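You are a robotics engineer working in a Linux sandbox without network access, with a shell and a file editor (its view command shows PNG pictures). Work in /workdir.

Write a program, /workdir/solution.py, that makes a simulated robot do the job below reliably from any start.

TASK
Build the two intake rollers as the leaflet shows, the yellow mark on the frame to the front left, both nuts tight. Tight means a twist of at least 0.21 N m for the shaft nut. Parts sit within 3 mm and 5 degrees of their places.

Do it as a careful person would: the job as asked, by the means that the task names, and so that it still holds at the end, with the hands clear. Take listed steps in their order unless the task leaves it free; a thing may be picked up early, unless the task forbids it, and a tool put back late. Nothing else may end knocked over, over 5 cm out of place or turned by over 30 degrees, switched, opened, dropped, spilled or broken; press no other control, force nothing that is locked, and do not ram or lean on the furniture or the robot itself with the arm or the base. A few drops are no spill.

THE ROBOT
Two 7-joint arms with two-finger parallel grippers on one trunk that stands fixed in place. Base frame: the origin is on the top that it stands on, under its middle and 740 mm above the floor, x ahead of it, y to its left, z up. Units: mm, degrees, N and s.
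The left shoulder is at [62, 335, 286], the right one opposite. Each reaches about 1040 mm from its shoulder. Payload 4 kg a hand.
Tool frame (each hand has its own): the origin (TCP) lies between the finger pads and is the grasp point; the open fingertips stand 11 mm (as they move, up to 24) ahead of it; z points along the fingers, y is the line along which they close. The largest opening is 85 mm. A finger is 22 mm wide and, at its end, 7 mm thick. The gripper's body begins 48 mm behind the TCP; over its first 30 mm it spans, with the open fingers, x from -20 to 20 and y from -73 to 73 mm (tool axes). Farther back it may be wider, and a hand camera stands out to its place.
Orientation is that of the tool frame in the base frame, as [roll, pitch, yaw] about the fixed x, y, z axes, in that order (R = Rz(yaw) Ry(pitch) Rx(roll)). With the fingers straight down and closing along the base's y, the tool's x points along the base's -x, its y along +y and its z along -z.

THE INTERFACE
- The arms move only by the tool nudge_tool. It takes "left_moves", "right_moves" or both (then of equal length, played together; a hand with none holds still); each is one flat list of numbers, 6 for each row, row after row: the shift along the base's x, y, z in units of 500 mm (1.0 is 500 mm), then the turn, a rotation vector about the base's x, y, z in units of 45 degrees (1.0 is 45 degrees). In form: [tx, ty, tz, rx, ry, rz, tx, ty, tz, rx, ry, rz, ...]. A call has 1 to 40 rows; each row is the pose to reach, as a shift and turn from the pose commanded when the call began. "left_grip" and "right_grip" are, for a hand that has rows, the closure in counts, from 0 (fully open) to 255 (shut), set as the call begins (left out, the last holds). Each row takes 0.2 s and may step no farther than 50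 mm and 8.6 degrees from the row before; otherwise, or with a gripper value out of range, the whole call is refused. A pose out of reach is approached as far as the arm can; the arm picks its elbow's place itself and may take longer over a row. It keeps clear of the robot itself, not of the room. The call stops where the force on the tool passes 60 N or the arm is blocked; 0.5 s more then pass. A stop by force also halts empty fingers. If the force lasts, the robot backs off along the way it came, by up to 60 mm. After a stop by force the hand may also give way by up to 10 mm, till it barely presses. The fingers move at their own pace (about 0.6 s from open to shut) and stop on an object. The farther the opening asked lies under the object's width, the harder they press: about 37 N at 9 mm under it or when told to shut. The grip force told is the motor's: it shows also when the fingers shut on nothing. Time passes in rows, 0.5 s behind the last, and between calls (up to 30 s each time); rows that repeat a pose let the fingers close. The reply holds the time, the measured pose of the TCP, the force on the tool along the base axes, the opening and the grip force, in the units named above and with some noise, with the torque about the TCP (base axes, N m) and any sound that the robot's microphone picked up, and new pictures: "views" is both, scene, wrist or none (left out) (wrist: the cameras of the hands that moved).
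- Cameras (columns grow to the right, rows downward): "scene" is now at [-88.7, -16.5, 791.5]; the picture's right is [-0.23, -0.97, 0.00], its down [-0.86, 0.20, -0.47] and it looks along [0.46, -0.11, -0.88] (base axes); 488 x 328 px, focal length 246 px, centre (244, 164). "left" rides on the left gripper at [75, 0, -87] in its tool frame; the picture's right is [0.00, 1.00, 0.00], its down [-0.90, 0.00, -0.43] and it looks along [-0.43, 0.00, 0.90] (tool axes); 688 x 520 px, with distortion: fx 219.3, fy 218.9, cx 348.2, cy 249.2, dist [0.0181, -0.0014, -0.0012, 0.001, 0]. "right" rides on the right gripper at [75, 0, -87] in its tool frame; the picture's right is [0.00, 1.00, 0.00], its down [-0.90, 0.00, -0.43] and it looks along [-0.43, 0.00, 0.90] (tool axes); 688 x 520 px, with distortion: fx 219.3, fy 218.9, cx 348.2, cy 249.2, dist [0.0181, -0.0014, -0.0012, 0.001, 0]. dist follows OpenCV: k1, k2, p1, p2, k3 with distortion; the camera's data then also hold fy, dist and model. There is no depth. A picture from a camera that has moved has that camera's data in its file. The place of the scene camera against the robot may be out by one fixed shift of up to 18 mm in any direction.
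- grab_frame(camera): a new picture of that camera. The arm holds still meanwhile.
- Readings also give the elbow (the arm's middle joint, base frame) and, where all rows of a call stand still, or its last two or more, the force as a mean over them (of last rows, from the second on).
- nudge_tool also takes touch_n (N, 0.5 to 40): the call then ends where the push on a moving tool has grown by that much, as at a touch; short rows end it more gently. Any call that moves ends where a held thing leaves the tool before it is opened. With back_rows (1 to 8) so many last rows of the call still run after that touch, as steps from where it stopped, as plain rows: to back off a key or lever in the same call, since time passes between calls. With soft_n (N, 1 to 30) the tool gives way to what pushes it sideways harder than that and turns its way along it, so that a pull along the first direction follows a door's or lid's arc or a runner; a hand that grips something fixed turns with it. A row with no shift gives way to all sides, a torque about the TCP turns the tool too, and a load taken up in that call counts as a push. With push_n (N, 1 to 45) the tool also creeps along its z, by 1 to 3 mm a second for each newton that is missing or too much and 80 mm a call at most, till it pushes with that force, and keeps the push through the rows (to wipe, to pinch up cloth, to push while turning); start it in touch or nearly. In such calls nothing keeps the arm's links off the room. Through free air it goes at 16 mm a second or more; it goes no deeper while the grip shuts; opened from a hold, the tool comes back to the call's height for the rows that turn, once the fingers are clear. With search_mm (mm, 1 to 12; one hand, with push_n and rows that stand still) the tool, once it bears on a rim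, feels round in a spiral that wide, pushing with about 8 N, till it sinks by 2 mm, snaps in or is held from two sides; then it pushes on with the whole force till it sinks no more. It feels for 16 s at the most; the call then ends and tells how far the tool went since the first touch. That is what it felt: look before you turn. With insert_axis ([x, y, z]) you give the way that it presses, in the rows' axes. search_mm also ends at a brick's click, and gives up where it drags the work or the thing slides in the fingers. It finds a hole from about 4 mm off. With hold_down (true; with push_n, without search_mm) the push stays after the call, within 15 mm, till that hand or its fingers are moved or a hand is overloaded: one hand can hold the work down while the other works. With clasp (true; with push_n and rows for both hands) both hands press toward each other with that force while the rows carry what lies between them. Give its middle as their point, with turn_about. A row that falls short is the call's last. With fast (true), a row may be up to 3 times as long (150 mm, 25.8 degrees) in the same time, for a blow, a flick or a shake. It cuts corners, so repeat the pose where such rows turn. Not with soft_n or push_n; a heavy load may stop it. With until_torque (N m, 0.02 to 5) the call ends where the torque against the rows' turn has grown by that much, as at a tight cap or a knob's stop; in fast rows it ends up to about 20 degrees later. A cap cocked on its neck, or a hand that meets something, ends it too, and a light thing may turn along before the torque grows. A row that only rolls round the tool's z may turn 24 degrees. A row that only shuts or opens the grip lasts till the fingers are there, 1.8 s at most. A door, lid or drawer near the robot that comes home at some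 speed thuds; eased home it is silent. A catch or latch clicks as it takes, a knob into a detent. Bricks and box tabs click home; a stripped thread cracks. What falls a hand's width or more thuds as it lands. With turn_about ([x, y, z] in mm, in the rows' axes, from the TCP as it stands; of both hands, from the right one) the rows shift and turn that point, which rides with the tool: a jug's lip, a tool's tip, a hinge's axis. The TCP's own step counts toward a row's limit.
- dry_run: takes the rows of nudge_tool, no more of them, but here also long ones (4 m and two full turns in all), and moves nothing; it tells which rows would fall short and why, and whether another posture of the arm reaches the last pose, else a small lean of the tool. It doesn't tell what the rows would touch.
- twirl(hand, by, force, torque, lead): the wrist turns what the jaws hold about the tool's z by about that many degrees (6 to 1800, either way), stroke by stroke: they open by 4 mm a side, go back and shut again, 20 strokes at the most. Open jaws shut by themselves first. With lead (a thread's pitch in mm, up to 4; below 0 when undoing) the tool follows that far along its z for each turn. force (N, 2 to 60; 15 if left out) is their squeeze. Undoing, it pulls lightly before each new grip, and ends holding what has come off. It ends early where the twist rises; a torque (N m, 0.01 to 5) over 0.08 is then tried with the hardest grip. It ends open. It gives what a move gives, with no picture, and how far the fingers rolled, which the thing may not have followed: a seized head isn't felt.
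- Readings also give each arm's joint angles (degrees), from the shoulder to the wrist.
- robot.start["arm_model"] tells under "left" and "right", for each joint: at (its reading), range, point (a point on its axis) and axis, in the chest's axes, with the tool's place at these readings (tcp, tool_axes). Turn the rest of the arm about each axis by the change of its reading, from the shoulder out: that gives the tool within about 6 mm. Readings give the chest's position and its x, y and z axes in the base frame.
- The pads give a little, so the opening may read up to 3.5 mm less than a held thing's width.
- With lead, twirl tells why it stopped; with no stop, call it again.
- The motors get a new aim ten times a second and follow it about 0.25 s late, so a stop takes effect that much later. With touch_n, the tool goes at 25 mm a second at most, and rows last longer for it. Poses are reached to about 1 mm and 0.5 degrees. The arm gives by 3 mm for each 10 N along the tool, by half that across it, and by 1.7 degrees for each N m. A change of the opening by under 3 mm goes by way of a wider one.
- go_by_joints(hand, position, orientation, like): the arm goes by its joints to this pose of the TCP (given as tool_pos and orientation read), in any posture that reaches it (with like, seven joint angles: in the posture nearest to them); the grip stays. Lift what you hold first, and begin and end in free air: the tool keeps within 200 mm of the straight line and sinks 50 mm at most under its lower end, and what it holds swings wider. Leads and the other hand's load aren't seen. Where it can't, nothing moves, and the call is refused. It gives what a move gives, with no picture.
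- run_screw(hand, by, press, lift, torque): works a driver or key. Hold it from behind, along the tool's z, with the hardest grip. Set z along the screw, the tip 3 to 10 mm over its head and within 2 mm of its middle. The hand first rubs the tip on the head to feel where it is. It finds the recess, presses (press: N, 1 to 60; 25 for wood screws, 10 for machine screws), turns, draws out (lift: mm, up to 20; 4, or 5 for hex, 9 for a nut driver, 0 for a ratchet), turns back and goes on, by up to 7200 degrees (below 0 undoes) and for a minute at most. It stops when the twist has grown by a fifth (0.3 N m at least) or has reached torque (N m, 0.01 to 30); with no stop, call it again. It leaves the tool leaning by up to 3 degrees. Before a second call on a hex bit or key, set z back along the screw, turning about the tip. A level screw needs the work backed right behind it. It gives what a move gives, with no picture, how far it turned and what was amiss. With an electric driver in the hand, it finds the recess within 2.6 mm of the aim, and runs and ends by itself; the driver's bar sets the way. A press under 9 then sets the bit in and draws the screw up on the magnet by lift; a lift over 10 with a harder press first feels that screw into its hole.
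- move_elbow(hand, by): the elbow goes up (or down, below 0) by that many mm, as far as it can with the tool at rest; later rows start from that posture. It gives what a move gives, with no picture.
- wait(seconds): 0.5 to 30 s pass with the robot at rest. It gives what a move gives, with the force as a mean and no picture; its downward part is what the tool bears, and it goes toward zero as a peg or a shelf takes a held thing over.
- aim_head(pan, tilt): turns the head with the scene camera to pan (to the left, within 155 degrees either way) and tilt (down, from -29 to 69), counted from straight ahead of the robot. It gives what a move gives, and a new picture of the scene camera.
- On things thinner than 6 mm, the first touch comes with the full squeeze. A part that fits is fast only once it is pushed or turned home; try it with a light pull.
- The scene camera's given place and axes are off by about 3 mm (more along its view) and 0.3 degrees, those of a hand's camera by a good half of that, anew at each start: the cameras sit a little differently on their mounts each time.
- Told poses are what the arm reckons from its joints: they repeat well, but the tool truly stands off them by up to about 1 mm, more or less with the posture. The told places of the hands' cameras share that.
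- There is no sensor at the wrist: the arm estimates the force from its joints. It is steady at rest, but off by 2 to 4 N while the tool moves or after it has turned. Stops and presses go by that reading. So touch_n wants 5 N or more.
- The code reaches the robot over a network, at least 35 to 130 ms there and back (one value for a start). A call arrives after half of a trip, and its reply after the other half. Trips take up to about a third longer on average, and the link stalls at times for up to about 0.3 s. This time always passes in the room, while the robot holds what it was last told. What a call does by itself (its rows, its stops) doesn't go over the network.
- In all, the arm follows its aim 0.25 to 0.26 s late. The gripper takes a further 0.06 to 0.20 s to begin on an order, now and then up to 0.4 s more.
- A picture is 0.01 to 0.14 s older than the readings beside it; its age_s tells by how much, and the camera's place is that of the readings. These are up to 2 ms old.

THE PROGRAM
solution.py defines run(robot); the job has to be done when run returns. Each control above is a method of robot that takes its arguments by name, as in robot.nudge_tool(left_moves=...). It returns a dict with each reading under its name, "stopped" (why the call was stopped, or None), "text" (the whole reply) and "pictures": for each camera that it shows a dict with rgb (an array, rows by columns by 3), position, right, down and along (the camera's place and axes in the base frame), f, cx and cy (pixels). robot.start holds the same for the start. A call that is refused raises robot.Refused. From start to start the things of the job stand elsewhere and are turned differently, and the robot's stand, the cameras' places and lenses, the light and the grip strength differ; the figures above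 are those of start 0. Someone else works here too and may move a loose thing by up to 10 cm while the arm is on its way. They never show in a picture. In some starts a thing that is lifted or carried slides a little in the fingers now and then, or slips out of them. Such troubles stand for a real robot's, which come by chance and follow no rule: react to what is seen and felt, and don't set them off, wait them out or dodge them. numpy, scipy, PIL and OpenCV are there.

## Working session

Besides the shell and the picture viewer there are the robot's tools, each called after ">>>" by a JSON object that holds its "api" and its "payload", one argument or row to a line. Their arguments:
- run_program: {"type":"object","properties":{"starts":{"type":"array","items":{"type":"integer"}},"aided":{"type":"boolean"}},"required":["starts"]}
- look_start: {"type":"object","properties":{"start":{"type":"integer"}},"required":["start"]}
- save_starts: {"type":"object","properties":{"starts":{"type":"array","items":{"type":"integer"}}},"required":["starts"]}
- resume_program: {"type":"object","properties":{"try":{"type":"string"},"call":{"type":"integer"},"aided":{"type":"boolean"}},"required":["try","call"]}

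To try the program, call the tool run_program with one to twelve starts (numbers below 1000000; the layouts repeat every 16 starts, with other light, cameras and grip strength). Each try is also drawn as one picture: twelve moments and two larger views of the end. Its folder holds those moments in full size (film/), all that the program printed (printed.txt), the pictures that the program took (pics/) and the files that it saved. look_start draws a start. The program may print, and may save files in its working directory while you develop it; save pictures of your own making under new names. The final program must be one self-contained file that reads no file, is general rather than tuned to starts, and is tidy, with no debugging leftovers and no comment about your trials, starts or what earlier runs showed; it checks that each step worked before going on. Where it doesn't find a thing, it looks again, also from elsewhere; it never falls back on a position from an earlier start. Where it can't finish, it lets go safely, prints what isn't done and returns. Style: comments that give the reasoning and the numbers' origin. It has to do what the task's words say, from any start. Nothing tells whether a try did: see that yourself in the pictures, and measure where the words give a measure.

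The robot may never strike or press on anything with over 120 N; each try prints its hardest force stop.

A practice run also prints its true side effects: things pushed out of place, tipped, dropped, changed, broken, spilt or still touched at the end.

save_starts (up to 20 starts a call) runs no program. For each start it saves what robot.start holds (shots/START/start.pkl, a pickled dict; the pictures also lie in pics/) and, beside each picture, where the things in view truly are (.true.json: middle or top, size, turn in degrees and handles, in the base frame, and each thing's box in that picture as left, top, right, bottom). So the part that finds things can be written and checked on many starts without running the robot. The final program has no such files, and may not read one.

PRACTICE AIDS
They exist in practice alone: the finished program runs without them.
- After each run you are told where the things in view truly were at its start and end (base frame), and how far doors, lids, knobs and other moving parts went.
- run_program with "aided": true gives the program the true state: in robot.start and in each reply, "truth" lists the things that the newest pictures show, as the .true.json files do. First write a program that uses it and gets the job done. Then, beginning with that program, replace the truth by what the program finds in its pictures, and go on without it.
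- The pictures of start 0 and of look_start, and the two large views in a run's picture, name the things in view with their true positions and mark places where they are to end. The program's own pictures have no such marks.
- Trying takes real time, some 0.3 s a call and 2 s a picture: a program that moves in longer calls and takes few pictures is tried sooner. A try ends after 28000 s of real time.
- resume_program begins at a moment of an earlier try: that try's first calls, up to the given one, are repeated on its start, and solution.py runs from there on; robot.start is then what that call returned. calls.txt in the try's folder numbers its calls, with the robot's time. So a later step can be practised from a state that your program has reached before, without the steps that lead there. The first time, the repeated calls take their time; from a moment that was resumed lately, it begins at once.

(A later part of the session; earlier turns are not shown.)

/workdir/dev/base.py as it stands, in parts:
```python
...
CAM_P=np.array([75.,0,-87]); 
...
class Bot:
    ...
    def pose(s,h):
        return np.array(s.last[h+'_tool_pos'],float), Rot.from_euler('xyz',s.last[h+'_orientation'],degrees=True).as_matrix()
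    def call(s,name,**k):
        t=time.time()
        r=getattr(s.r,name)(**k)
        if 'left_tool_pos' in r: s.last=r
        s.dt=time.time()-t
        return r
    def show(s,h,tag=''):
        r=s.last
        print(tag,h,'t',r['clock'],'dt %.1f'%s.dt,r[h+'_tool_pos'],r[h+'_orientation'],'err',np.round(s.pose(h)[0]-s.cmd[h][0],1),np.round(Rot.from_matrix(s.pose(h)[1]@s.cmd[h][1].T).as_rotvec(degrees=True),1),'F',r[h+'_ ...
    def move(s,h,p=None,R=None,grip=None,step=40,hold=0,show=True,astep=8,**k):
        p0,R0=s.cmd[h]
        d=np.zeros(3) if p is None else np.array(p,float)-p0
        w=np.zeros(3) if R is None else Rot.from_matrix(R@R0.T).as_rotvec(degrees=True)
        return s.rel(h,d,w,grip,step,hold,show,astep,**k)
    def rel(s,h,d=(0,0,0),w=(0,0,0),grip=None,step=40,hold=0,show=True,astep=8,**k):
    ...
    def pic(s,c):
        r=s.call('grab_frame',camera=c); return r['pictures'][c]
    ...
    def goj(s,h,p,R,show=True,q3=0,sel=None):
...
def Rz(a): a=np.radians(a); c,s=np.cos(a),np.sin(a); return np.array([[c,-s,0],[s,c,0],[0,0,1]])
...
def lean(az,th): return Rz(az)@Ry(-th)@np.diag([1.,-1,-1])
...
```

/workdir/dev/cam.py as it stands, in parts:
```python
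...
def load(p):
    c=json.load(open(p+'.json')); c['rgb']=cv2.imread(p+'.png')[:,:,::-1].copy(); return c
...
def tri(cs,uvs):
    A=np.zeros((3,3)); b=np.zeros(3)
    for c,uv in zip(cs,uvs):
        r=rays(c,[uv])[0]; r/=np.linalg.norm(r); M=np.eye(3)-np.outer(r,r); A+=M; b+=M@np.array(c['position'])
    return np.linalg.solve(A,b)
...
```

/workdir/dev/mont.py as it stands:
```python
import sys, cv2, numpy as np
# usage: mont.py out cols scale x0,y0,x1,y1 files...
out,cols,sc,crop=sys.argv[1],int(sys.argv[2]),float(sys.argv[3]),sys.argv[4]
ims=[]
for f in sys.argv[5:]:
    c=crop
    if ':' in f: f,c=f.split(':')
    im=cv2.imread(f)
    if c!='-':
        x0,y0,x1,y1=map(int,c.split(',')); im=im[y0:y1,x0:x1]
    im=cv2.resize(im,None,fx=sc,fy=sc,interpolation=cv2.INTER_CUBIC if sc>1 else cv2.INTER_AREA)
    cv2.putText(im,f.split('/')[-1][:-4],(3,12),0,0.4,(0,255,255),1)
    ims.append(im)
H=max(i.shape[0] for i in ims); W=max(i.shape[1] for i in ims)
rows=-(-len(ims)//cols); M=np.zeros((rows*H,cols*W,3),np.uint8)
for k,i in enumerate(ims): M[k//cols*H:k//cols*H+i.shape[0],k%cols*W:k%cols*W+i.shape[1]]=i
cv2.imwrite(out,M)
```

>>> {"api": "resume_program", "payload": {
  "try": "005_start1",
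  "call": 46
}}

```text
start 1: the program ran to its end; ended at 132 s after 49 calls; force stops 0; side effects: ir orange a3 is still touched; picture: runs/006_start1/film.png
truly, at the start (base frame, mm): long spacer middle [570.0, 99.0, 24.0], turned 19.0 degrees; green intake wheel middle [420.0, -75.0, 21.0], turned 107.0 degrees; short spacer middle [644.0, 215.0, 18.0], turned -24.0 degrees; orange intake wheel middle [582.0, 419.0, 21.0], turned 140.0 degrees; short spacer middle [697.0, 379.0, 6.0], turned 54.0 degrees; green intake wheel middle [475.0, 539.0, 10.0], turned -94.0 degrees; short spacer middle [634.0, 27.0, 18.0], turned -48.0 degrees; short spacer middle [645.0, 153.0, 18.0], turned -44.0 degrees; orange intake wheel middle [654.0, -68.0, 21.0], turned -111.0 degrees; short spacer middle [477.0, -173.0, 18.0], turned 16.0 degrees; green intake wheel middle [679.0, -203.0, 17.0], turned 147.0 degrees; short spacer middle [349.0, 257.0, 6.0], turned -116.0 degrees; orange intake wheel middle [603.0, 320.0, 21.0], turned 63.0 degrees; long spacer middle [331.0, 300.0, 11.0], turned 91.0 degrees; side plate middle [495.0, -265.0, 26.0], turned -180.0 degrees; shaft nut middle [406.0, 449.0, 19.0], turned -165.0 degrees
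truly, at the end (base frame, mm): long spacer middle [570.0, 99.0, 24.0], turned 19.0 degrees; green intake wheel middle [420.0, -75.0, 21.0], turned 107.0 degrees; short spacer middle [494.0, 145.0, 35.0], turned -26.0 degrees; orange intake wheel middle [496.0, 145.0, 157.0], turned 140.0 degrees; short spacer middle [697.0, 379.0, 6.0], turned 54.0 degrees; green intake wheel middle [475.0, 539.0, 10.0], turned -94.0 degrees; short spacer middle [634.0, 27.0, 18.0], turned -48.0 degrees; short spacer middle [645.0, 153.0, 18.0], turned -44.0 degrees; orange intake wheel middle [654.0, -68.0, 21.0], turned -111.0 degrees; short spacer middle [477.0, -173.0, 18.0], turned 16.0 degrees; green intake wheel middle [679.0, -203.0, 17.0], turned 147.0 degrees; short spacer middle [349.0, 257.0, 6.0], turned -116.0 degrees; orange intake wheel middle [603.0, 320.0, 21.0], turned 63.0 degrees; long spacer middle [331.0, 300.0, 11.0], turned 91.0 degrees; side plate middle [495.0, -265.0, 26.0], turned -180.0 degrees; shaft nut middle [406.0, 449.0, 19.0], turned -165.0 degrees
0.1 -0.1] [-0.1 -0.1  0.1] F [-0.2, 0.9, 1.3] T [0.0, 0.08, -0.14] op 21.3 29.9 []
mv left t 101.2 dt 1.7 [488.8, 141.4, 201.0] [179.9, -38.0, 30.2] err [ 0.2  0.1 -0.5] [-0.1 -0.   0.1] F [0.1, 0.7, 1.3] T [-0.04, 0.18, -0.06] op 21.3 29.2 []
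mv left t 108.1 dt 14.1 [488.5, 141.5, 59.1] [179.7, -38.3, 30.4] err [-0.1  0.2  0. ] [-0.1 -0.4  0.2] F [-1.3, -0.5, 0.5] T [-0.05, -0.19, -0.07] op 21.3 29.6 ["stopped in row 30 (left hand): the force on the tool changed by as much as was asked; the commanded pose now lies on the row's line, as far along as the tool got"]
mv left t 109.0 dt 1.4 [488.6, 141.4, 60.6] [179.7, -38.2, 30.3] err [-0.   0.1 -0.5] [-0.1 -0.3  0.1] F [-0.4, -0.7, -0.6] T [0.06, -0.06, -0.04] op 21.3 29.8 []
mv left t 110.0 dt 1.3 [488.7, 141.4, 60.7] [179.8, -37.7, 30.3] err [ 0.1  0.1 -0.4] [-0.3  0.2  0.2] F [-0.7, -1.9, 0.2] T [0.16, -0.17, 0.08] op 41.2 0.0 []
mv left t 111.6 dt 1.3 [488.4, 142.2, 211.0] [-180.0, -37.9, 29.9] err [-0.2  0.9 -0.1] [-0.   0.1 -0.1] F [0.5, -0.6, -0.6] T [0.08, -0.17, 0.08] op 41.2 0.1 []
mv left t 114.6 dt 2.3 [560.7, 398.7, 219.8] [-179.9, -38.0, 29.9] err [ 0.7 -1.3 -0.2] [ 0.1  0.  -0. ] F [-0.1, -1.2, -0.5] T [0.15, -0.09, 0.11] op 41.2 0.0 []
mv left t 117.6 dt 3.1 [576.0, 415.4, 79.0] [-179.9, -38.1, 29.8] err [0.4 0.1 0. ] [ 0.1 -0.  -0.1] F [-0.5, -0.9, -0.2] T [0.07, -0.07, -0.01] op 72.5 0.0 []
mv left t 119.9 dt 1.7 [575.5, 415.0, 39.4] [-179.9, -38.1, 29.8] err [-0.1 -0.3  0.4] [ 0.1 -0.  -0.1] F [0.1, 0.3, 0.5] T [-0.15, 0.0, 0.09] op 72.5 0.1 []
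mv left t 121.7 dt 2.9 [575.5, 415.0, 39.4] [-179.8, -38.1, 29.8] err [-0.1 -0.3  0.4] [ 0.2 -0.  -0.1] F [-0.1, 1.3, -0.9] T [-0.16, -0.19, -0.01] op 50.7 29.7 []
mv left t 124.5 dt 4.2 [576.2, 415.2, 229.3] [-179.8, -38.0, 29.9] err [ 0.6 -0.1  0.3] [0.1 0.1 0. ] F [0.8, -0.2, -0.6] T [-0.03, 0.0, 0.07] op 50.7 29.9 []
mv left t 127.6 dt 4.2 [489.4, 142.4, 226.4] [-179.8, -38.0, 29.9] err [ 0.8  1.1 -0.1] [0.1 0.1 0. ] F [0.5, 0.9, 0.5] T [-0.14, 0.02, -0.18] op 50.7 29.5 []
mv left t 128.4 dt 1.1 [489.0, 141.7, 201.7] [-179.9, -38.1, 29.9] err [0.4 0.4 0.2] [ 0.1 -0.  -0. ] F [0.7, 0.5, -0.4] T [-0.06, 0.0, 0.02] op 50.7 29.7 []
mv left t 131.4 dt 4.9 [488.4, 141.6, 175.0] [-179.8, -38.0, 29.9] err [-0.2  0.3  0. ] [0.1 0.1 0. ] F [-1.1, 0.9, 1.2] T [-0.24, 0.17, -0.01] op 50.7 29.7 ["stopped in row 11 (left hand): the force on the tool changed by as much as was asked; the commanded pose now lies on the row's line, as far along as the tool got"]
```

```bash
cd /workdir; cat > dev/log.sh <<'E'
#!/bin/bash
sed -e 's/ (left hand)//; s/ (right hand)//; s/: the force on the tool changed by as much.*tool got/ TOUCH/; s/ dt [0-9.]*//; s/, /,/g; s/  */ /g; s/ \[\]$//' runs/$1*/printed.txt
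E
chmod +x dev/log.sh; dev/log.sh 006 | head -29 | sed 's/T \[[^]]*\]//; s/mv left//' | cut -c1-140; P=runs/006_start1/pics; python3 dev/mont.py dev/a.png 4 3 288,235,408,355 $(ls $P/*left.png | tail -n 9 | grep -v $(ls $P/*left.png | tail -n 4| head -1))
```

```text
 t 72.1 [488.9,141.5,209.2] [179.9,-38.0,30.2] err [-0. 0.2 -0.3] [-0.1 -0. 0.1] F [1.0,0.1,-1.1]  op 21.3 29.5
 t 72.9 [488.9,141.5,209.2] [179.8,-38.0,30.2] err [-0.3 0.2 -0.3] [-0.1 -0.1 0.1] F [1.1,0.3,-1.2]  op 21.3 29.4
 t 73.7 [488.9,141.5,209.2] [179.8,-38.0,30.2] err [-0.6 0.2 -0.3] [-0.1 -0.1 0.1] F [1.2,0.5,-1.2]  op 21.3 29.5
 t 74.5 [489.9,141.7,209.3] [179.8,-38.0,30.2] err [ 0.1 0.4 -0.2] [-0.1 -0.1 0.1] F [0.7,0.2,-0.6]  op 21.3 29.6
 t 75.3 [489.8,141.7,209.3] [179.9,-38.0,30.2] err [ 0.3 0.4 -0.2] [-0.1 -0. 0.1] F [0.8,0.1,-0.4]  op 21.3 30.2
 t 76.1 [489.0,141.6,209.0] [179.8,-38.0,30.2] err [-0.2 0.3 -0.5] [-0.1 -0.1 0.1] F [0.7,0.6,-0.5]  op 21.3 29.6
 t 76.9 [489.0,141.6,209.1] [179.8,-38.0,30.2] err [ 0.1 0.3 -0.4] [-0.1 -0.1 0.1] F [0.7,0.9,-0.9]  op 21.3 29.4
 t 77.7 [489.0,141.6,209.1] [179.8,-38.0,30.2] err [ 0.4 0.3 -0.4] [-0.1 -0.1 0.1] F [0.7,0.8,-0.6]  op 21.3 30.4
 t 78.5 [489.0,141.6,209.1] [179.8,-38.0,30.2] err [ 0.4 -0. -0.4] [-0.1 -0.1 0.1] F [0.7,1.0,-0.5]  op 21.3 29.7
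 t 79.2 [489.0,141.6,209.1] [179.8,-38.0,30.2] err [ 0.4 -0.3 -0.4] [-0.1 -0.1 0.1] F [0.6,0.9,0.1]  op 21.3 29.9
 t 80.0 [488.7,142.5,209.3] [179.8,-38.0,30.2] err [ 0.1 0.3 -0.2] [-0.1 -0.1 0.1] F [0.2,1.3,-1.0]  op 21.3 30.0
 t 80.8 [488.7,142.5,209.3] [179.8,-38.0,30.2] err [ 0.1 0.6 -0.2] [-0.1 -0.1 0.1] F [0.1,1.1,-0.5]  op 21.3 29.8
 t 81.6 [489.2,141.7,209.1] [179.9,-38.0,30.2] err [ 0.6 0.1 -0.4] [-0.1 -0. 0.1] F [0.6,0.9,-0.6]  op 21.3 29.9
 t 82.4 [489.2,141.8,209.1] [179.9,-38.0,30.2] err [ 0.6 0.5 -0.4] [-0.1 -0. 0.1] F [0.9,1.0,-0.8]  op 21.3 30.1
 left t 85.0 [489.2,141.7,209.1] [179.8,-38.0,30.2] err [ 0.6 0.4 -0.4] [-0.1 -0.1 0.1] F [1.0,0.5,-0.9]  op 21.3 29.8
 t 85.7 [488.8,141.3,201.5] [179.9,-38.0,30.2] err [ 0.2 -0. 0. ] [-0.1 -0. 0.1] F [1.5,-0.7,-0.5]  op 21.3 30.0
 t 86.6 [490.5,141.6,201.8] [179.8,-38.0,30.2] err [-0.1 0.3 0.3] [-0.1 -0.1 0.1] F [1.4,0.3,-1.6]  op 21.3 29.5
 t 89.2 [491.2,141.4,179.6] [179.9,-38.1,30.2] err [0.6 0.1 0. ] [-0. -0.1 0.1] F [-1.2,-0.1,1.1]  op 21.3 29.5 ["stopped in row 10 TOUCH"]
 t 90.0 [490.7,141.4,201.2] [179.8,-38.0,30.2] err [ 0.1 0.1 -0.3] [-0.1 -0.1 0.1] F [-0.5,0.0,0.9]  op 21.3 29.7
 t 90.8 [488.5,141.4,201.1] [179.9,-38.1,30.2] err [-0.1 0.1 -0.4] [-0. -0.1 0.1] F [-0.8,-0.3,-0.2]  op 21.3 30.1
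 t 91.6 [489.7,141.6,201.4] [179.8,-38.0,30.2] err [ 0.1 0.3 -0.1] [-0.1 -0.1 0.1] F [-0.3,0.0,0.6]  op 21.3 29.5
 t 94.5 [489.0,141.3,176.1] [179.8,-38.1,30.2] err [-0.6 -0. 0. ] [-0.1 -0.2 0.1] F [0.8,0.2,1.0]  op 21.3 30.0 ["stopped in row 11 TOUCH"]
 t 95.2 [489.8,141.1,201.7] [179.8,-38.0,30.2] err [ 0.2 -0.2 0.2] [-0.1 -0.1 0.1] F [-0.4,-0.3,-0.4]  op 21.3 30.1
 t 96.0 [489.6,141.2,201.3] [179.9,-38.0,30.2] err [ 1. -0.1 -0.2] [-0.1 -0. 0.1] F [-0.3,0.1,-0.8]  op 21.3 29.8
 t 96.8 [489.6,141.2,201.4] [179.8,-38.0,30.2] err [ 0.5 -0.1 -0.1] [-0.1 -0.1 0.1] F [-0.4,-0.1,-0.7]  op 21.3 29.7
 t 99.7 [488.9,141.3,176.2] [179.8,-38.0,30.2] err [-0.2 -0. 0. ] [-0.1 -0.1 0.1] F [-0.5,0.9,1.4]  op 21.3 29.9 ["stopped in row 11 TOUCH"]
 t 100.5 [488.9,141.2,201.4] [179.8,-38.0,30.2] err [-0.2 -0.1 -0.1] [-0.1 -0.1 0.1] F [-0.2,0.9,1.3]  op 21.3 29.9
 t 101.2 [488.8,141.4,201.0] [179.9,-38.0,30.2] err [ 0.2 0.1 -0.5] [-0.1 -0. 0.1] F [0.1,0.7,1.3]  op 21.3 29.2
 t 108.1 [488.5,141.5,59.1] [179.7,-38.3,30.4] err [-0.1 0.2 0. ] [-0.1 -0.4 0.2] F [-1.3,-0.5,0.5]  op 21.3 29.6 ["stopped in row 30 TOUCH"
```

View /workdir/dev/a.png

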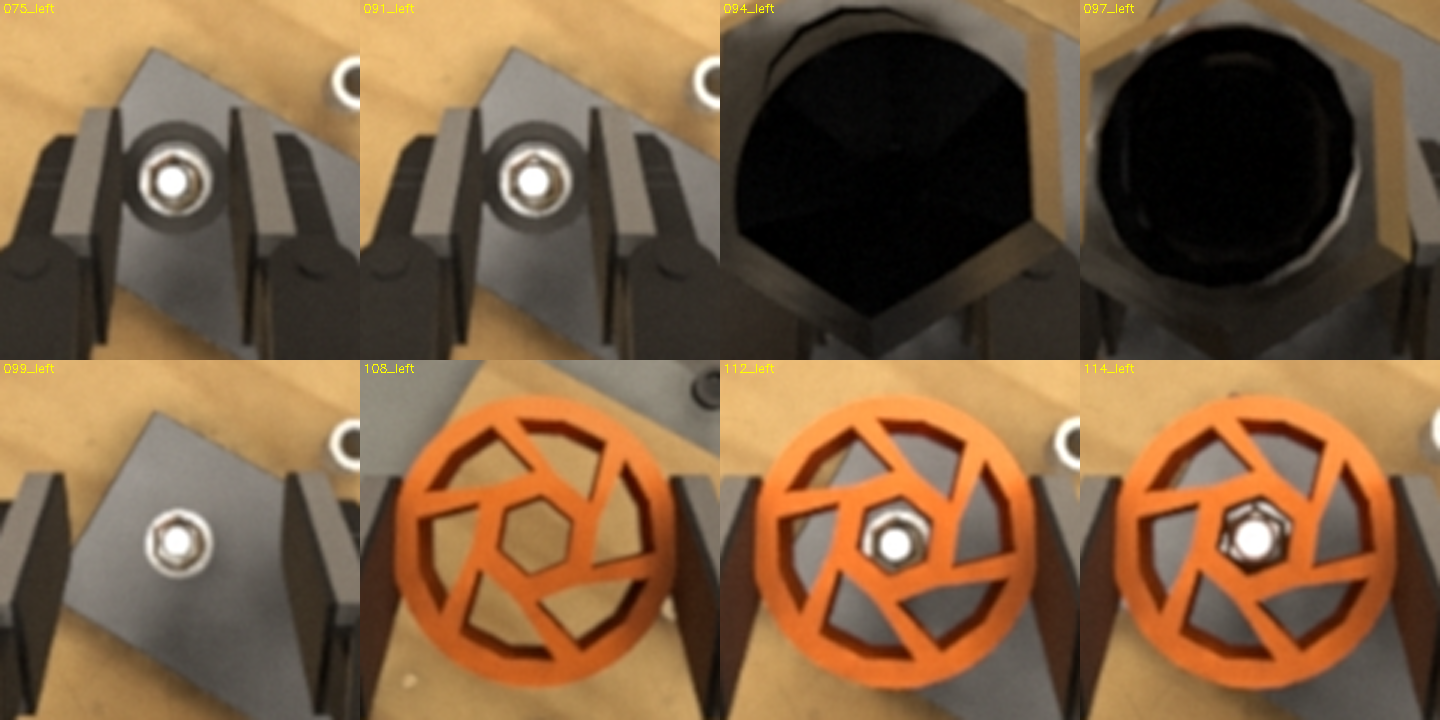

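```bash
cd /workdir; cat dev/base.py > solution.py; cat >> solution.py <<'E'
def run(robot):
    b=Bot(robot)
    h='left'
    R=lean(30,38)
    b.cmd[h]=(np.array([488.6,141.3,175]),R)
    # close views of the other shaft with the right hand
    R2=lean(90,62)
    cam=lambda p,R: np.array(p,float)-R@CAM_P
    b.goj('right',cam([495,-30,400],R2),R2,sel=1)
    b.move('right',cam([495,-10,215],R2),touch_n=15); b.pic('right')
    b.move('right',cam([495,-5,190],R2),touch_n=15); b.pic('right')
    b.move('right',cam([495,20,205],R2),touch_n=15); b.pic('right')
    b.move('right',cam([495,35,205],R2),touch_n=15); b.pic('right')
    ta=[7.,3.5,0]
    for i in range(4):
        b.rel(h,w=[0,0,8],astep=2,push_n=4,insert_axis=[0,0,-1],turn_about=ta); b.pic(h)
        ta=[float(x) for x in Rz(8)@ta]
        if b.pose(h)[0][2]<170: break
    if b.pose(h)[0][2]>170:
        b.rel(h,push_n=8,search_mm=2,insert_axis=[0,0,-1]); b.pic(h)
E
```

```text
(no output)
```

```bash
cd /workdir; tail -2 runs/006_start1/calls.txt
```

```text
94 131.4 s nudge_tool
95 131.4 s grab_frame
```

>>> {"api": "resume_program", "payload": {
  "try": "006_start1",
  "call": 94
}}

```text
start 1: the program ran to its end; ended at 177 s after 19 calls; force stops 0; side effects: ir orange a3 is still touched; picture: runs/007_start1/film.png
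truly, at the start (base frame, mm): long spacer middle [570.0, 99.0, 24.0], turned 19.0 degrees; green intake wheel middle [420.0, -75.0, 21.0], turned 107.0 degrees; short spacer middle [644.0, 215.0, 18.0], turned -24.0 degrees; orange intake wheel middle [582.0, 419.0, 21.0], turned 140.0 degrees; short spacer middle [697.0, 379.0, 6.0], turned 54.0 degrees; green intake wheel middle [475.0, 539.0, 10.0], turned -94.0 degrees; short spacer middle [634.0, 27.0, 18.0], turned -48.0 degrees; short spacer middle [645.0, 153.0, 18.0], turned -44.0 degrees; orange intake wheel middle [654.0, -68.0, 21.0], turned -111.0 degrees; short spacer middle [477.0, -173.0, 18.0], turned 16.0 degrees; green intake wheel middle [679.0, -203.0, 17.0], turned 147.0 degrees; short spacer middle [349.0, 257.0, 6.0], turned -116.0 degrees; orange intake wheel middle [603.0, 320.0, 21.0], turned 63.0 degrees; long spacer middle [331.0, 300.0, 11.0], turned 91.0 degrees; side plate middle [495.0, -265.0, 26.0], turned -180.0 degrees; shaft nut middle [406.0, 449.0, 19.0], turned -165.0 degrees
truly, at the end (base frame, mm): long spacer middle [570.0, 99.0, 24.0], turned 19.0 degrees; green intake wheel middle [420.0, -75.0, 21.0], turned 107.0 degrees; short spacer middle [495.0, 147.0, 35.0], turned -25.0 degrees; orange intake wheel middle [496.0, 147.0, 156.0], turned 171.0 degrees; short spacer middle [697.0, 379.0, 6.0], turned 54.0 degrees; green intake wheel middle [475.0, 539.0, 10.0], turned -94.0 degrees; short spacer middle [634.0, 27.0, 18.0], turned -48.0 degrees; short spacer middle [645.0, 153.0, 18.0], turned -44.0 degrees; orange intake wheel middle [654.0, -68.0, 21.0], turned -111.0 degrees; green intake wheel middle [679.0, -203.0, 17.0], turned 147.0 degrees; short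 spacer middle [349.0, 257.0, 6.0], turned -116.0 degrees; orange intake wheel middle [603.0, 320.0, 21.0], turned 63.0 degrees; long spacer middle [331.0, 300.0, 11.0], turned 91.0 degrees; side plate middle [495.0, -265.0, 26.0], turned 180.0 degrees; shaft nut middle [406.0, 449.0, 19.0], turned -165.0 degrees; shaft nut middle [475.0, 461.0, 19.0], turned -91.0 degrees
goj right t 140.8 dt 20.5 [495.0, 12.0, 293.1] [180.0, -62.1, 89.9] err [0.  0.4 0.2] [ 0.1 -0.  -0.1] F [3.0, -2.1, 3.5] T [-0.16, 0.33, 0.33] op 85.1 0.1 []
    asked [495.   11.6 292.9] [  8.9  29.8   0.  102.8 106.2 -65.2 -53.2] got [  8.4  29.8  -0.6 102.9 106.3 -65.  -53.2]
mv right t 148.8 dt 17.1 [494.8, 32.3, 107.1] [180.0, -62.1, 89.8] err [-0.2  0.7 -0.8] [ 0.1 -0.  -0.2] F [0.1, -0.7, 2.1] T [-0.3, 0.05, 0.09] op 85.1 0.0 []
mv right t 150.5 dt 4.1 [494.5, 36.7, 83.0] [-180.0, -62.1, 89.9] err [-0.5  0.1  0.1] [ 0.1 -0.  -0.1] F [1.4, 1.4, -0.3] T [-0.04, 0.03, 0.0] op 85.1 0.0 []
mv right t 152.4 dt 4.1 [494.8, 61.8, 98.0] [-180.0, -62.1, 89.9] err [-0.2  0.2  0.1] [ 0.1 -0.  -0.1] F [-2.3, -1.3, 1.4] T [-0.25, -0.2, -0.24] op 85.1 0.0 []
mv right t 153.8 dt 2.7 [494.7, 65.5, 97.9] [-180.0, -62.2, 89.8] err [-0.3  0.  -0. ] [ 0.2 -0.  -0.2] F [1.5, -0.5, -0.8] T [0.2, 0.22, 0.27] op 85.1 0.2 ["stopped in row 1 (right hand): the force on the tool changed by as much as was asked; the commanded pose now lies on the row's line, as far along as the tool got"]
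mv left t 155.3 dt 3.0 [489.3, 141.8, 174.4] [-179.6, -38.3, 37.7] err [0. 0. 0.] [0. 0. 0.] F [-1.6, 3.4, 3.3] T [0.08, 0.09, -0.09] op 50.7 30.3 []
mv left t 156.9 dt 3.1 [490.3, 141.2, 173.4] [-179.6, -38.2, 45.7] err [0. 0. 0.] [0. 0. 0.] F [-1.9, 3.5, 5.9] T [0.14, 0.0, 0.03] op 50.7 30.0 []
mv left t 158.4 dt 2.9 [490.9, 140.6, 174.0] [-179.6, -38.0, 53.6] err [0. 0. 0.] [0. 0. 0.] F [-2.5, 3.7, 4.8] T [-0.07, 0.01, -0.19] op 50.7 30.1 []
mv left t 159.9 dt 2.8 [492.0, 139.8, 174.4] [-179.8, -38.2, 61.8] err [0. 0. 0.] [0. 0. 0.] F [-1.6, 4.1, 3.9] T [-0.02, -0.01, -0.03] op 50.7 30.1 []
mv left t 177.0 dt 40.6 [492.0, 139.8, 174.3] [-179.6, -38.1, 60.6] err [0. 0. 0.] [0. 0. 0.] F [-5.9, 1.4, 8.9] T [-0.01, 0.02, -0.06] op 50.7 30.0 ['the left tool went since the first touch: [0.0, 0.0, -0.1]']
```

```bash
cd /workdir; P=runs/007_start1/pics; python3 dev/mont.py dev/a.png 5 3 300,245,396,345 $(ls $P/*left.png | tail -n 5);  python3 dev/mont.py dev/b.png 4 2 258,200,438,460 $(ls $P/*right.png | tail -n 4); python3 dev/mont.py dev/c.png 1 1 - dev/b.png dev/a.png; ls $P/*right.png | tail -n 4
```

```text
runs/007_start1/pics/119_right.png
runs/007_start1/pics/121_right.png
runs/007_start1/pics/123_right.png
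runs/007_start1/pics/125_right.png
```

View /workdir/dev/c.png

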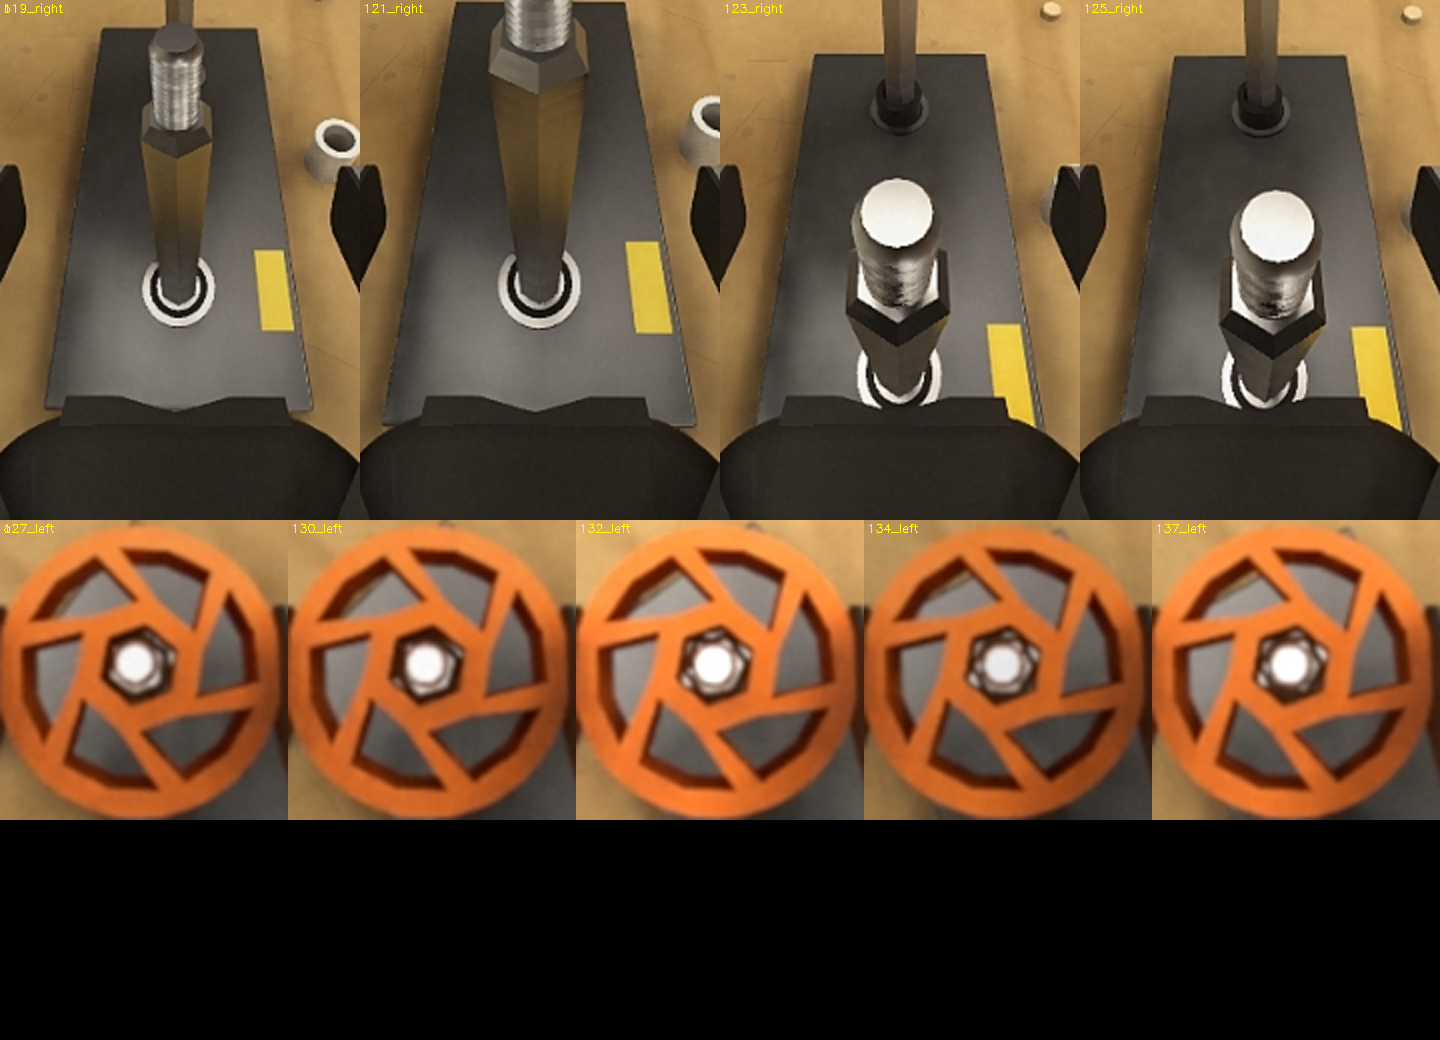

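```bash
cd /workdir; python3 - <<'E'
import sys; sys.path.insert(0,'dev')
from cam import *
P='runs/007_start1/pics/'
a,b,c=[load(P+n) for n in ('119_right','121_right','123_right')]
f=lambda x,y,k:(258+(x-360*k)/2-.25,200+y/2-.25)
print('tip',tri([a,c],[f(176,38,0),f(897,212,2)]))
print('chamfer low vertex',tri([a,b,c],[f(177,157,0),f(539,95,1),f(899,343,2)]))
print('chamfer high vertex',tri([a,b,c],[f(177,136,0),f(539,62,1),f(898,320,2)]))
print('mark',tri([a,b,c],[f(255,251,0),f(626,242,1),f(988,325,2)]))
print('corner',tri([a,b,c],[f(256,29,0),f(625,3,1),f(985,55,2)]),tri([a,b,c],[f(103,29,0),f(457,3,1),f(814,55,2)]))
E
cat dev/base.py > solution.py; cat >> solution.py <<'E'
def run(robot):
    b=Bot(robot)
    h='left'
    R=lean(30,38)
    b.cmd[h]=(np.array([488.6,141.3,175]),R)
    b.rel(h,[0,0,12])
    R=lean(38,38)
    p=np.array([494.3,145,0])-Rz(8)@[6.4,3.7,0]; p[2]=186
    b.move(h,p,R); b.pic(h)
    for off,da in [((0,0),0),((.8,0),0),((-.8,0),0),((0,.8),0),((0,-.8),0),((0,0),3),((0,0),-3),((0,2),0)]:
        print('--',off,da)
        q=p+[*off,0]+(Rz(8)-Rz(8+da))@[6.4,3.7,0]
        b.move(h,q,lean(38+da,38),show=False)
        r=b.rel(h,[0,0,-20],touch_n=8,step=2)
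        if r['stopped']:
            rows=[]
            for k in range(24):
                a=k*np.pi/4; rad=min(1.2,0.3+0.06*k)*(k<23)
                rows+=[rad*np.cos(a)/500,rad*np.sin(a)/500,0,0,0,0]
            b.call('nudge_tool',left_moves=rows,push_n=3,insert_axis=[0,0,-1]); b.cmd[h]=(np.r_[q[:2],b.pose(h)[0][2]],b.cmd[h][1]); b.show(h,'spiral')
        if off==(0,2): break
        b.move(h,q,step=5,show=False)
    if b.pose(h)[0][2]>170:
        b.rel(h,push_n=8,search_mm=3,insert_axis=[0,0,-1])
    b.pic(h)
    b.rel(h,w=[0,0,10],astep=1,until_torque=0.15,turn_about=[5.8,4.6,0]); b.pic(h)
E
```

```text
tip [494.46866172  33.80750601 169.98686103]
chamfer low vertex [494.56168577  27.26543085 147.02489418]
chamfer high vertex [494.54101197  28.96097813 151.2196139 ]
mark [526.2711541   48.55590429  28.71964473]
corner [541.1221953  181.53608436  27.14817766] [448.6134398  180.97320781  27.88813857]
```

>>> {"api": "resume_program", "payload": {
  "try": "006_start1",
  "call": 94
}}

```text
start 1: the program ran to its end; ended at 190 s after 32 calls; force stops 0; side effects: ir orange a3 is still touched; picture: runs/008_start1/film.png
truly, at the start (base frame, mm): long spacer middle [570.0, 99.0, 24.0], turned 19.0 degrees; green intake wheel middle [420.0, -75.0, 21.0], turned 107.0 degrees; short spacer middle [644.0, 215.0, 18.0], turned -24.0 degrees; orange intake wheel middle [582.0, 419.0, 21.0], turned 140.0 degrees; short spacer middle [697.0, 379.0, 6.0], turned 54.0 degrees; green intake wheel middle [475.0, 539.0, 10.0], turned -94.0 degrees; short spacer middle [634.0, 27.0, 18.0], turned -48.0 degrees; short spacer middle [645.0, 153.0, 18.0], turned -44.0 degrees; orange intake wheel middle [654.0, -68.0, 21.0], turned -111.0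 degrees; short spacer middle [477.0, -173.0, 18.0], turned 16.0 degrees; green intake wheel middle [679.0, -203.0, 17.0], turned 147.0 degrees; short spacer middle [349.0, 257.0, 6.0], turned -116.0 degrees; orange intake wheel middle [603.0, 320.0, 21.0], turned 63.0 degrees; long spacer middle [331.0, 300.0, 11.0], turned 91.0 degrees; side plate middle [495.0, -265.0, 26.0], turned -180.0 degrees; shaft nut middle [406.0, 449.0, 19.0], turned -165.0 degrees
truly, at the end (base frame, mm): long spacer middle [570.0, 99.0, 24.0], turned 19.0 degrees; green intake wheel middle [420.0, -75.0, 21.0], turned 107.0 degrees; short spacer middle [495.0, 145.0, 35.0], turned -26.0 degrees; orange intake wheel middle [495.0, 145.0, 148.0], turned 155.0 degrees; short spacer middle [697.0, 379.0, 6.0], turned 54.0 degrees; green intake wheel middle [475.0, 539.0, 10.0], turned -94.0 degrees; short spacer middle [634.0, 27.0, 18.0], turned -48.0 degrees; short spacer middle [645.0, 153.0, 18.0], turned -44.0 degrees; orange intake wheel middle [654.0, -68.0, 21.0], turned -111.0 degrees; short spacer middle [477.0, -173.0, 18.0], turned 16.0 degrees; green intake wheel middle [679.0, -203.0, 17.0], turned 147.0 degrees; short spacer middle [349.0, 257.0, 6.0], turned -116.0 degrees; orange intake wheel middle [603.0, 320.0, 21.0], turned 63.0 degrees; long spacer middle [331.0, 300.0, 11.0], turned 91.0 degrees; side plate middle [495.0, -265.0, 26.0], turned 180.0 degrees; shaft nut middle [406.0, 449.0, 19.0], turned -165.0 degrees
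0.0] op 50.7 29.4 []
-- (0.8, 0) 0
mv left t 142.0 dt 3.9 [488.7, 140.6, 173.0] [180.0, -37.8, 38.0] err [-0.6  0.2  0. ] [-0.1  0.2 -0. ] F [-1.6, -1.2, -0.3] T [-0.06, 0.2, -0.07] op 50.7 29.7 ["stopped in row 9 (left hand): the force on the tool changed by as much as was asked; the commanded pose now lies on the row's line, as far along as the tool got"]
spiral left t 147.4 dt 11.6 [488.8, 140.6, 171.6] [-180.0, -37.9, 38.0] err [-0.5  0.2  0. ] [-0.1  0.1  0. ] F [-4.0, 0.6, 2.3] T [-0.04, -0.03, -0.11] op 50.7 29.7 []
-- (-0.8, 0) 0
mv left t 152.1 dt 3.6 [488.5, 140.6, 165.8] [179.8, -38.0, 38.1] err [ 0.8  0.2 -0.2] [-0.1 -0.1 -0. ] F [0.3, -1.0, 0.7] T [0.17, -0.04, 0.01] op 50.7 29.2 []
-- (0, 0.8) 0
mv left t 156.8 dt 3.9 [488.6, 140.8, 166.3] [179.7, -38.0, 38.1] err [ 0.1 -0.4  0.3] [-0.2 -0.1 -0.1] F [1.9, -3.8, 3.6] T [0.0, 0.1, 0.08] op 50.7 29.9 []
-- (0, -0.8) 0
mv left t 161.6 dt 4.2 [488.8, 140.5, 165.8] [180.0, -38.0, 38.1] err [ 0.3  0.9 -0.2] [-0.  -0.   0.1] F [0.3, 1.0, 0.9] T [0.25, 0.01, 0.19] op 50.7 29.5 []
-- (0, 0) 3
mv left t 166.4 dt 3.8 [489.0, 140.2, 164.9] [-179.7, -38.1, 40.8] err [ 0.3  0.1 -1.1] [ 0.2  0.1 -0. ] F [0.4, -0.6, 0.7] T [0.17, 0.12, 0.02] op 50.7 29.6 []
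-- (0, 0) -3
mv left t 171.0 dt 4.6 [488.4, 140.8, 173.4] [179.9, -38.1, 35.0] err [0.2 0.  0. ] [-0.  -0.1 -0.1] F [1.5, -1.8, 2.5] T [0.23, 0.18, 0.25] op 50.7 29.6 ["stopped in row 9 (left hand): the force on the tool changed by as much as was asked; the commanded pose now lies on the row's line, as far along as the tool got"]
spiral left t 176.4 dt 12.4 [488.4, 140.8, 173.4] [179.9, -38.1, 35.0] err [0.2 0.  0. ] [-0.  -0.1 -0.1] F [1.1, -0.4, 2.3] T [0.13, 0.16, 0.07] op 50.7 30.2 []
-- (0, 2) 0
mv left t 181.0 dt 4.7 [488.5, 140.8, 172.8] [179.6, -37.9, 38.3] err [ 0.  -1.6  0. ] [-0.3 -0.1  0.1] F [0.4, -2.1, -2.4] T [-0.12, -0.24, -0.24] op 50.7 29.5 ["stopped in row 10 (left hand): the force on the tool changed by as much as was asked; the commanded pose now lies on the row's line, as far along as the tool got"]
spiral left t 186.4 dt 14.1 [488.7, 140.6, 166.8] [179.8, -37.9, 37.9] err [ 0.2 -1.8  0. ] [-0.2 -0.  -0.2] F [0.0, -4.3, 2.6] T [-0.14, 0.07, -0.09] op 50.7 30.2 []
mv left t 189.8 dt 8.2 [489.3, 140.0, 166.7] [179.9, -37.9, 44.9] err [ 0.8 -2.4 -0.1] [-0.1  0.   0. ] F [-0.6, -1.3, -0.7] T [0.06, -0.27, -0.07] op 50.7 29.9 ['stopped in row 10 (left hand): the torque grew by the amount asked; the commanded pose is now the measured one']
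```

```bash
cd /workdir; dev/log.sh 008 | sed 's/mv left//; s/op 50.7//' | cut -c1-190
```

```text
 t 132.9 [489.0,141.9,187.0] [-179.8,-38.0,29.9] err [0.4 0.6 0. ] [0.1 0.1 0. ] F [-0.7,0.8,-0.8] T [-0.17,-0.08,-0.03]  29.6
 t 133.9 [489.0,140.7,186.4] [179.9,-37.9,38.2] err [0.5 0.3 0.4] [-0.1 0. 0.1] F [-0.9,0.9,-0.6] T [-0.09,-0.13,-0.03]  29.3
-- (0,0) 0
 t 137.4 [488.5,140.3,165.8] [179.8,-38.0,38.1] err [ 0. -0.1 -0.2] [-0.1 -0.1 -0. ] F [1.4,-1.3,0.7] T [-0.03,0.08,0.0]  29.4
-- (0.8,0) 0
 t 142.0 [488.7,140.6,173.0] [180.0,-37.8,38.0] err [-0.6 0.2 0. ] [-0.1 0.2 -0. ] F [-1.6,-1.2,-0.3] T [-0.06,0.2,-0.07]  29.7 ["stopped in row 9 TOUCH"]
spiral left t 147.4 [488.8,140.6,171.6] [-180.0,-37.9,38.0] err [-0.5 0.2 0. ] [-0.1 0.1 0. ] F [-4.0,0.6,2.3] T [-0.04,-0.03,-0.11]  29.7
-- (-0.8,0) 0
 t 152.1 [488.5,140.6,165.8] [179.8,-38.0,38.1] err [ 0.8 0.2 -0.2] [-0.1 -0.1 -0. ] F [0.3,-1.0,0.7] T [0.17,-0.04,0.01]  29.2
-- (0,0.8) 0
 t 156.8 [488.6,140.8,166.3] [179.7,-38.0,38.1] err [ 0.1 -0.4 0.3] [-0.2 -0.1 -0.1] F [1.9,-3.8,3.6] T [0.0,0.1,0.08]  29.9
-- (0,-0.8) 0
 t 161.6 [488.8,140.5,165.8] [180.0,-38.0,38.1] err [ 0.3 0.9 -0.2] [-0. -0. 0.1] F [0.3,1.0,0.9] T [0.25,0.01,0.19]  29.5
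-- (0,0) 3
 t 166.4 [489.0,140.2,164.9] [-179.7,-38.1,40.8] err [ 0.3 0.1 -1.1] [ 0.2 0.1 -0. ] F [0.4,-0.6,0.7] T [0.17,0.12,0.02]  29.6
-- (0,0) -3
 t 171.0 [488.4,140.8,173.4] [179.9,-38.1,35.0] err [0.2 0. 0. ] [-0. -0.1 -0.1] F [1.5,-1.8,2.5] T [0.23,0.18,0.25]  29.6 ["stopped in row 9 TOUCH"]
spiral left t 176.4 [488.4,140.8,173.4] [179.9,-38.1,35.0] err [0.2 0. 0. ] [-0. -0.1 -0.1] F [1.1,-0.4,2.3] T [0.13,0.16,0.07]  30.2
-- (0,2) 0
 t 181.0 [488.5,140.8,172.8] [179.6,-37.9,38.3] err [ 0. -1.6 0. ] [-0.3 -0.1 0.1] F [0.4,-2.1,-2.4] T [-0.12,-0.24,-0.24]  29.5 ["stopped in row 10 TOUCH"]
spiral left t 186.4 [488.7,140.6,166.8] [179.8,-37.9,37.9] err [ 0.2 -1.8 0. ] [-0.2 -0. -0.2] F [0.0,-4.3,2.6] T [-0.14,0.07,-0.09]  30.2
 t 189.8 [489.3,140.0,166.7] [179.9,-37.9,44.9] err [ 0.8 -2.4 -0.1] [-0.1 0. 0. ] F [-0.6,-1.3,-0.7] T [0.06,-0.27,-0.07]  29.9 ['stopped in row 10: the torque grew by the amount asked; the
```

```bash
cd /workdir; tail -1 runs/008_start1/calls.txt; cat dev/base.py > solution.py; cat >> solution.py <<'E'
def run(robot):
    b=Bot(robot)
    h='left'
    for i in range(3):
        b.rel(h,w=[0,0,5],astep=1,hold=2,turn_about=[float(x) for x in Rz(15+5*i)@[6.4,3.7,0]]); b.pic(h)
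    b.rel(h,[0,0,-90],touch_n=10,step=5)
    b.rel(h,grip=60)
    b.rel(h,[0,0,160]); b.pic(h)
    R=lean(30,0)
    b.move(h,[406,449,250],R)
    b.move(h,[406,449,80],R,grip=120); b.pic(h)
    b.move(h,[406,449,38],R,touch_n=8)
    b.rel(h,grip=255); b.pic(h)
    b.rel(h,[0,0,200])
    b.move(h,[495,35,230],R)
    b.move(h,[495,35,203],R); b.pic(h)
    b.rel(h,[0,0,-15],touch_n=6,step=1); b.pic(h)
    b.rel(h,push_n=8,search_mm=2); b.pic(h)
    r=b.call('twirl',hand=h,by=720,force=20,lead=1.25); b.show(h,'twirl'); b.pic(h)
    print({k:v for k,v in r.items() if k not in ('pictures','text')})
    r=b.call('twirl',hand=h,by=1800,force=20,lead=1.25,torque=0.3); b.show(h,'twirl'); b.pic(h)
E
```

```text
126 189.8 s grab_frame
```

>>> {"api": "resume_program", "payload": {
  "try": "008_start1",
  "call": 125
}}

```text
start 1: the program ran to its end; ended at 356 s after 28 calls; force stops 0; side effects: none; picture: runs/009_start1/film.png
truly, at the start (base frame, mm): long spacer middle [570.0, 99.0, 24.0], turned 19.0 degrees; green intake wheel middle [420.0, -75.0, 21.0], turned 107.0 degrees; short spacer middle [644.0, 215.0, 18.0], turned -24.0 degrees; orange intake wheel middle [582.0, 419.0, 21.0], turned 140.0 degrees; short spacer middle [697.0, 379.0, 6.0], turned 54.0 degrees; green intake wheel middle [475.0, 539.0, 10.0], turned -94.0 degrees; short spacer middle [634.0, 27.0, 18.0], turned -48.0 degrees; short spacer middle [645.0, 153.0, 18.0], turned -44.0 degrees; orange intake wheel middle [654.0, -68.0, 21.0], turned -111.0 degrees; short spacer middle [477.0, -173.0, 18.0], turned 16.0 degrees; green intake wheel middle [679.0, -203.0, 17.0], turned 147.0 degrees; short spacer middle [349.0, 257.0, 6.0], turned -116.0 degrees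; orange intake wheel middle [603.0, 320.0, 21.0], turned 63.0 degrees; long spacer middle [331.0, 300.0, 11.0], turned 91.0 degrees; side plate middle [495.0, -265.0, 26.0], turned -180.0 degrees; shaft nut middle [406.0, 449.0, 19.0], turned -165.0 degrees
truly, at the end (base frame, mm): long spacer middle [570.0, 99.0, 24.0], turned 19.0 degrees; green intake wheel middle [420.0, -75.0, 21.0], turned 107.0 degrees; orange intake wheel middle [495.0, 145.0, 51.0], turned 148.0 degrees; short spacer middle [697.0, 379.0, 6.0], turned 54.0 degrees; green intake wheel middle [475.0, 539.0, 10.0], turned -94.0 degrees; short spacer middle [634.0, 27.0, 18.0], turned -48.0 degrees; short spacer middle [645.0, 153.0, 18.0], turned -44.0 degrees; orange intake wheel middle [654.0, -68.0, 21.0], turned -111.0 degrees; short spacer middle [477.0, -173.0, 18.0], turned 16.0 degrees; green intake wheel middle [679.0, -203.0, 17.0], turned 147.0 degrees; short spacer middle [349.0, 257.0, 6.0], turned -116.0 degrees; orange intake wheel middle [603.0, 320.0, 21.0], turned 63.0 degrees; long spacer middle [331.0, 300.0, 11.0], turned 91.0 degrees; side plate middle [495.0, -265.0, 26.0], turned -180.0 degrees; shaft nut middle [495.0, 35.0, 167.0], turned 107.0 degrees; intake frame middle [495.0, 90.0, 90.0], turned 90.0 degrees
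0.1 []
mv left t 208.2 dt 6.2 [408.8, 444.4, 38.5] [179.9, -0.1, 29.9] err [ 2.8 -4.6  0.5] [-0.  -0.1 -0.1] F [0.6, -4.0, 0.4] T [-0.15, -0.07, -0.01] op 28.0 29.7 ['heard: thud']
mv left t 209.8 dt 3.7 [407.5, 447.9, 238.1] [-179.7, 0.0, 30.2] err [ 1.5 -1.1  0.1] [0.3 0.2 0.2] F [1.4, 0.0, -0.9] T [0.03, 0.26, 0.02] op 28.0 29.7 []
mv left t 213.4 dt 6.7 [496.1, 32.9, 231.0] [-179.8, -0.2, 30.2] err [ 1.1 -2.1  1. ] [ 0.3 -0.1  0.2] F [-0.5, 1.6, -0.4] T [-0.12, -0.11, 0.01] op 28.0 30.3 []
mv left t 214.9 dt 3.0 [496.9, 33.8, 203.9] [-179.8, -0.2, 30.2] err [ 1.9 -1.2  0.9] [ 0.3 -0.1  0.2] F [0.4, 0.7, -0.8] T [-0.05, 0.15, 0.01] op 28.0 29.7 []
mv left t 218.1 dt 6.3 [496.9, 33.3, 195.8] [-179.7, -0.2, 30.2] err [ 1.9 -1.7  0. ] [ 0.4 -0.   0.2] F [-1.2, 1.4, 0.5] T [-0.19, -0.26, 0.01] op 28.0 29.5 ["stopped in row 12 (left hand): the force on the tool changed by as much as was asked; the commanded pose now lies on the row's line, as far along as the tool got"]
mv left t 235.3 dt 55.2 [496.9, 37.1, 191.7] [-179.9, 0.7, 31.0] err [0. 0. 0.] [0. 0. 0.] F [-3.7, 0.6, 5.9] T [0.09, -0.13, 0.04] op 27.7 29.9 ['the left tool went since the first touch: [0.0, 3.6, -4.1]']
twirl left t 294.3 dt 126.4 [496.6, 36.7, 188.2] [-179.2, 0.8, 30.3] err [-0.3 -0.4 -3.5] [ 0.6  0.4 -0.7] F [0.9, 0.9, 0.8] T [-0.06, 0.02, 0.03] op 41.7 0.1 ['fingers rolled: 720.0', 'strokes: 5']
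{'stopped': None, 'clock': 294.3, 'left_tool_pos': [496.6, 36.7, 188.2], 'left_orientation': [-179.2, 0.8, 30.3], 'left_wrist_force': [0.9, 0.9, 0.8], 'left_mean force': [0.35, 0.56, -0.09], 'left_torque': [-0.06, 0.02, 0.03], 'left_opening': 41.7, 'left_grip_force': 0.1, 'left_joint angles': [2.6, 52.5, -66.9, 77.3, -133.1, -80.9, 81.7], 'left_elbow': [389.8, 324.0, 546.8], 'right_tool_pos': [450.0, -400.1, 329.9], 'right_orientation': [180.0, 0.1, -0.1], 'right_wrist_force': [0.4, -5.5, 8.3], 'right_mean force': [0.31, -5.34, 8.18], 'right_torque': [0.56, -0.04, -0.17], 'right_opening': 85.1, 'right_grip_force': 0.0, 'right_joint angles': [-7.5, 11.9, 3.6, 88.7, -0.7, 79.4, 11.1], 'right_elbow': [146.0, -347.1, 696.9], 'chest position': [-0.1, 0.0, 285.7], 'chest axes': [[1.0, 0.0, 0.0], [0.0, 1.0, 0.0], [0.0, 0.0, 1.0]], 'head pan, tilt': [20.7, 52.5], 'fingers rolled': 720.0, 'strokes': 5}
twirl left t 355.5 dt 149.3 [496.1, 35.8, 183.9] [180.0, 1.1, -49.9] err [-0.8 -1.3 -7.8] [ -0.    0.4 -80.9] F [1.1, -0.8, 0.4] T [0.05, 0.08, -0.07] op 41.7 0.1 ['fingers rolled: 800.0', 'strokes: 5']
```

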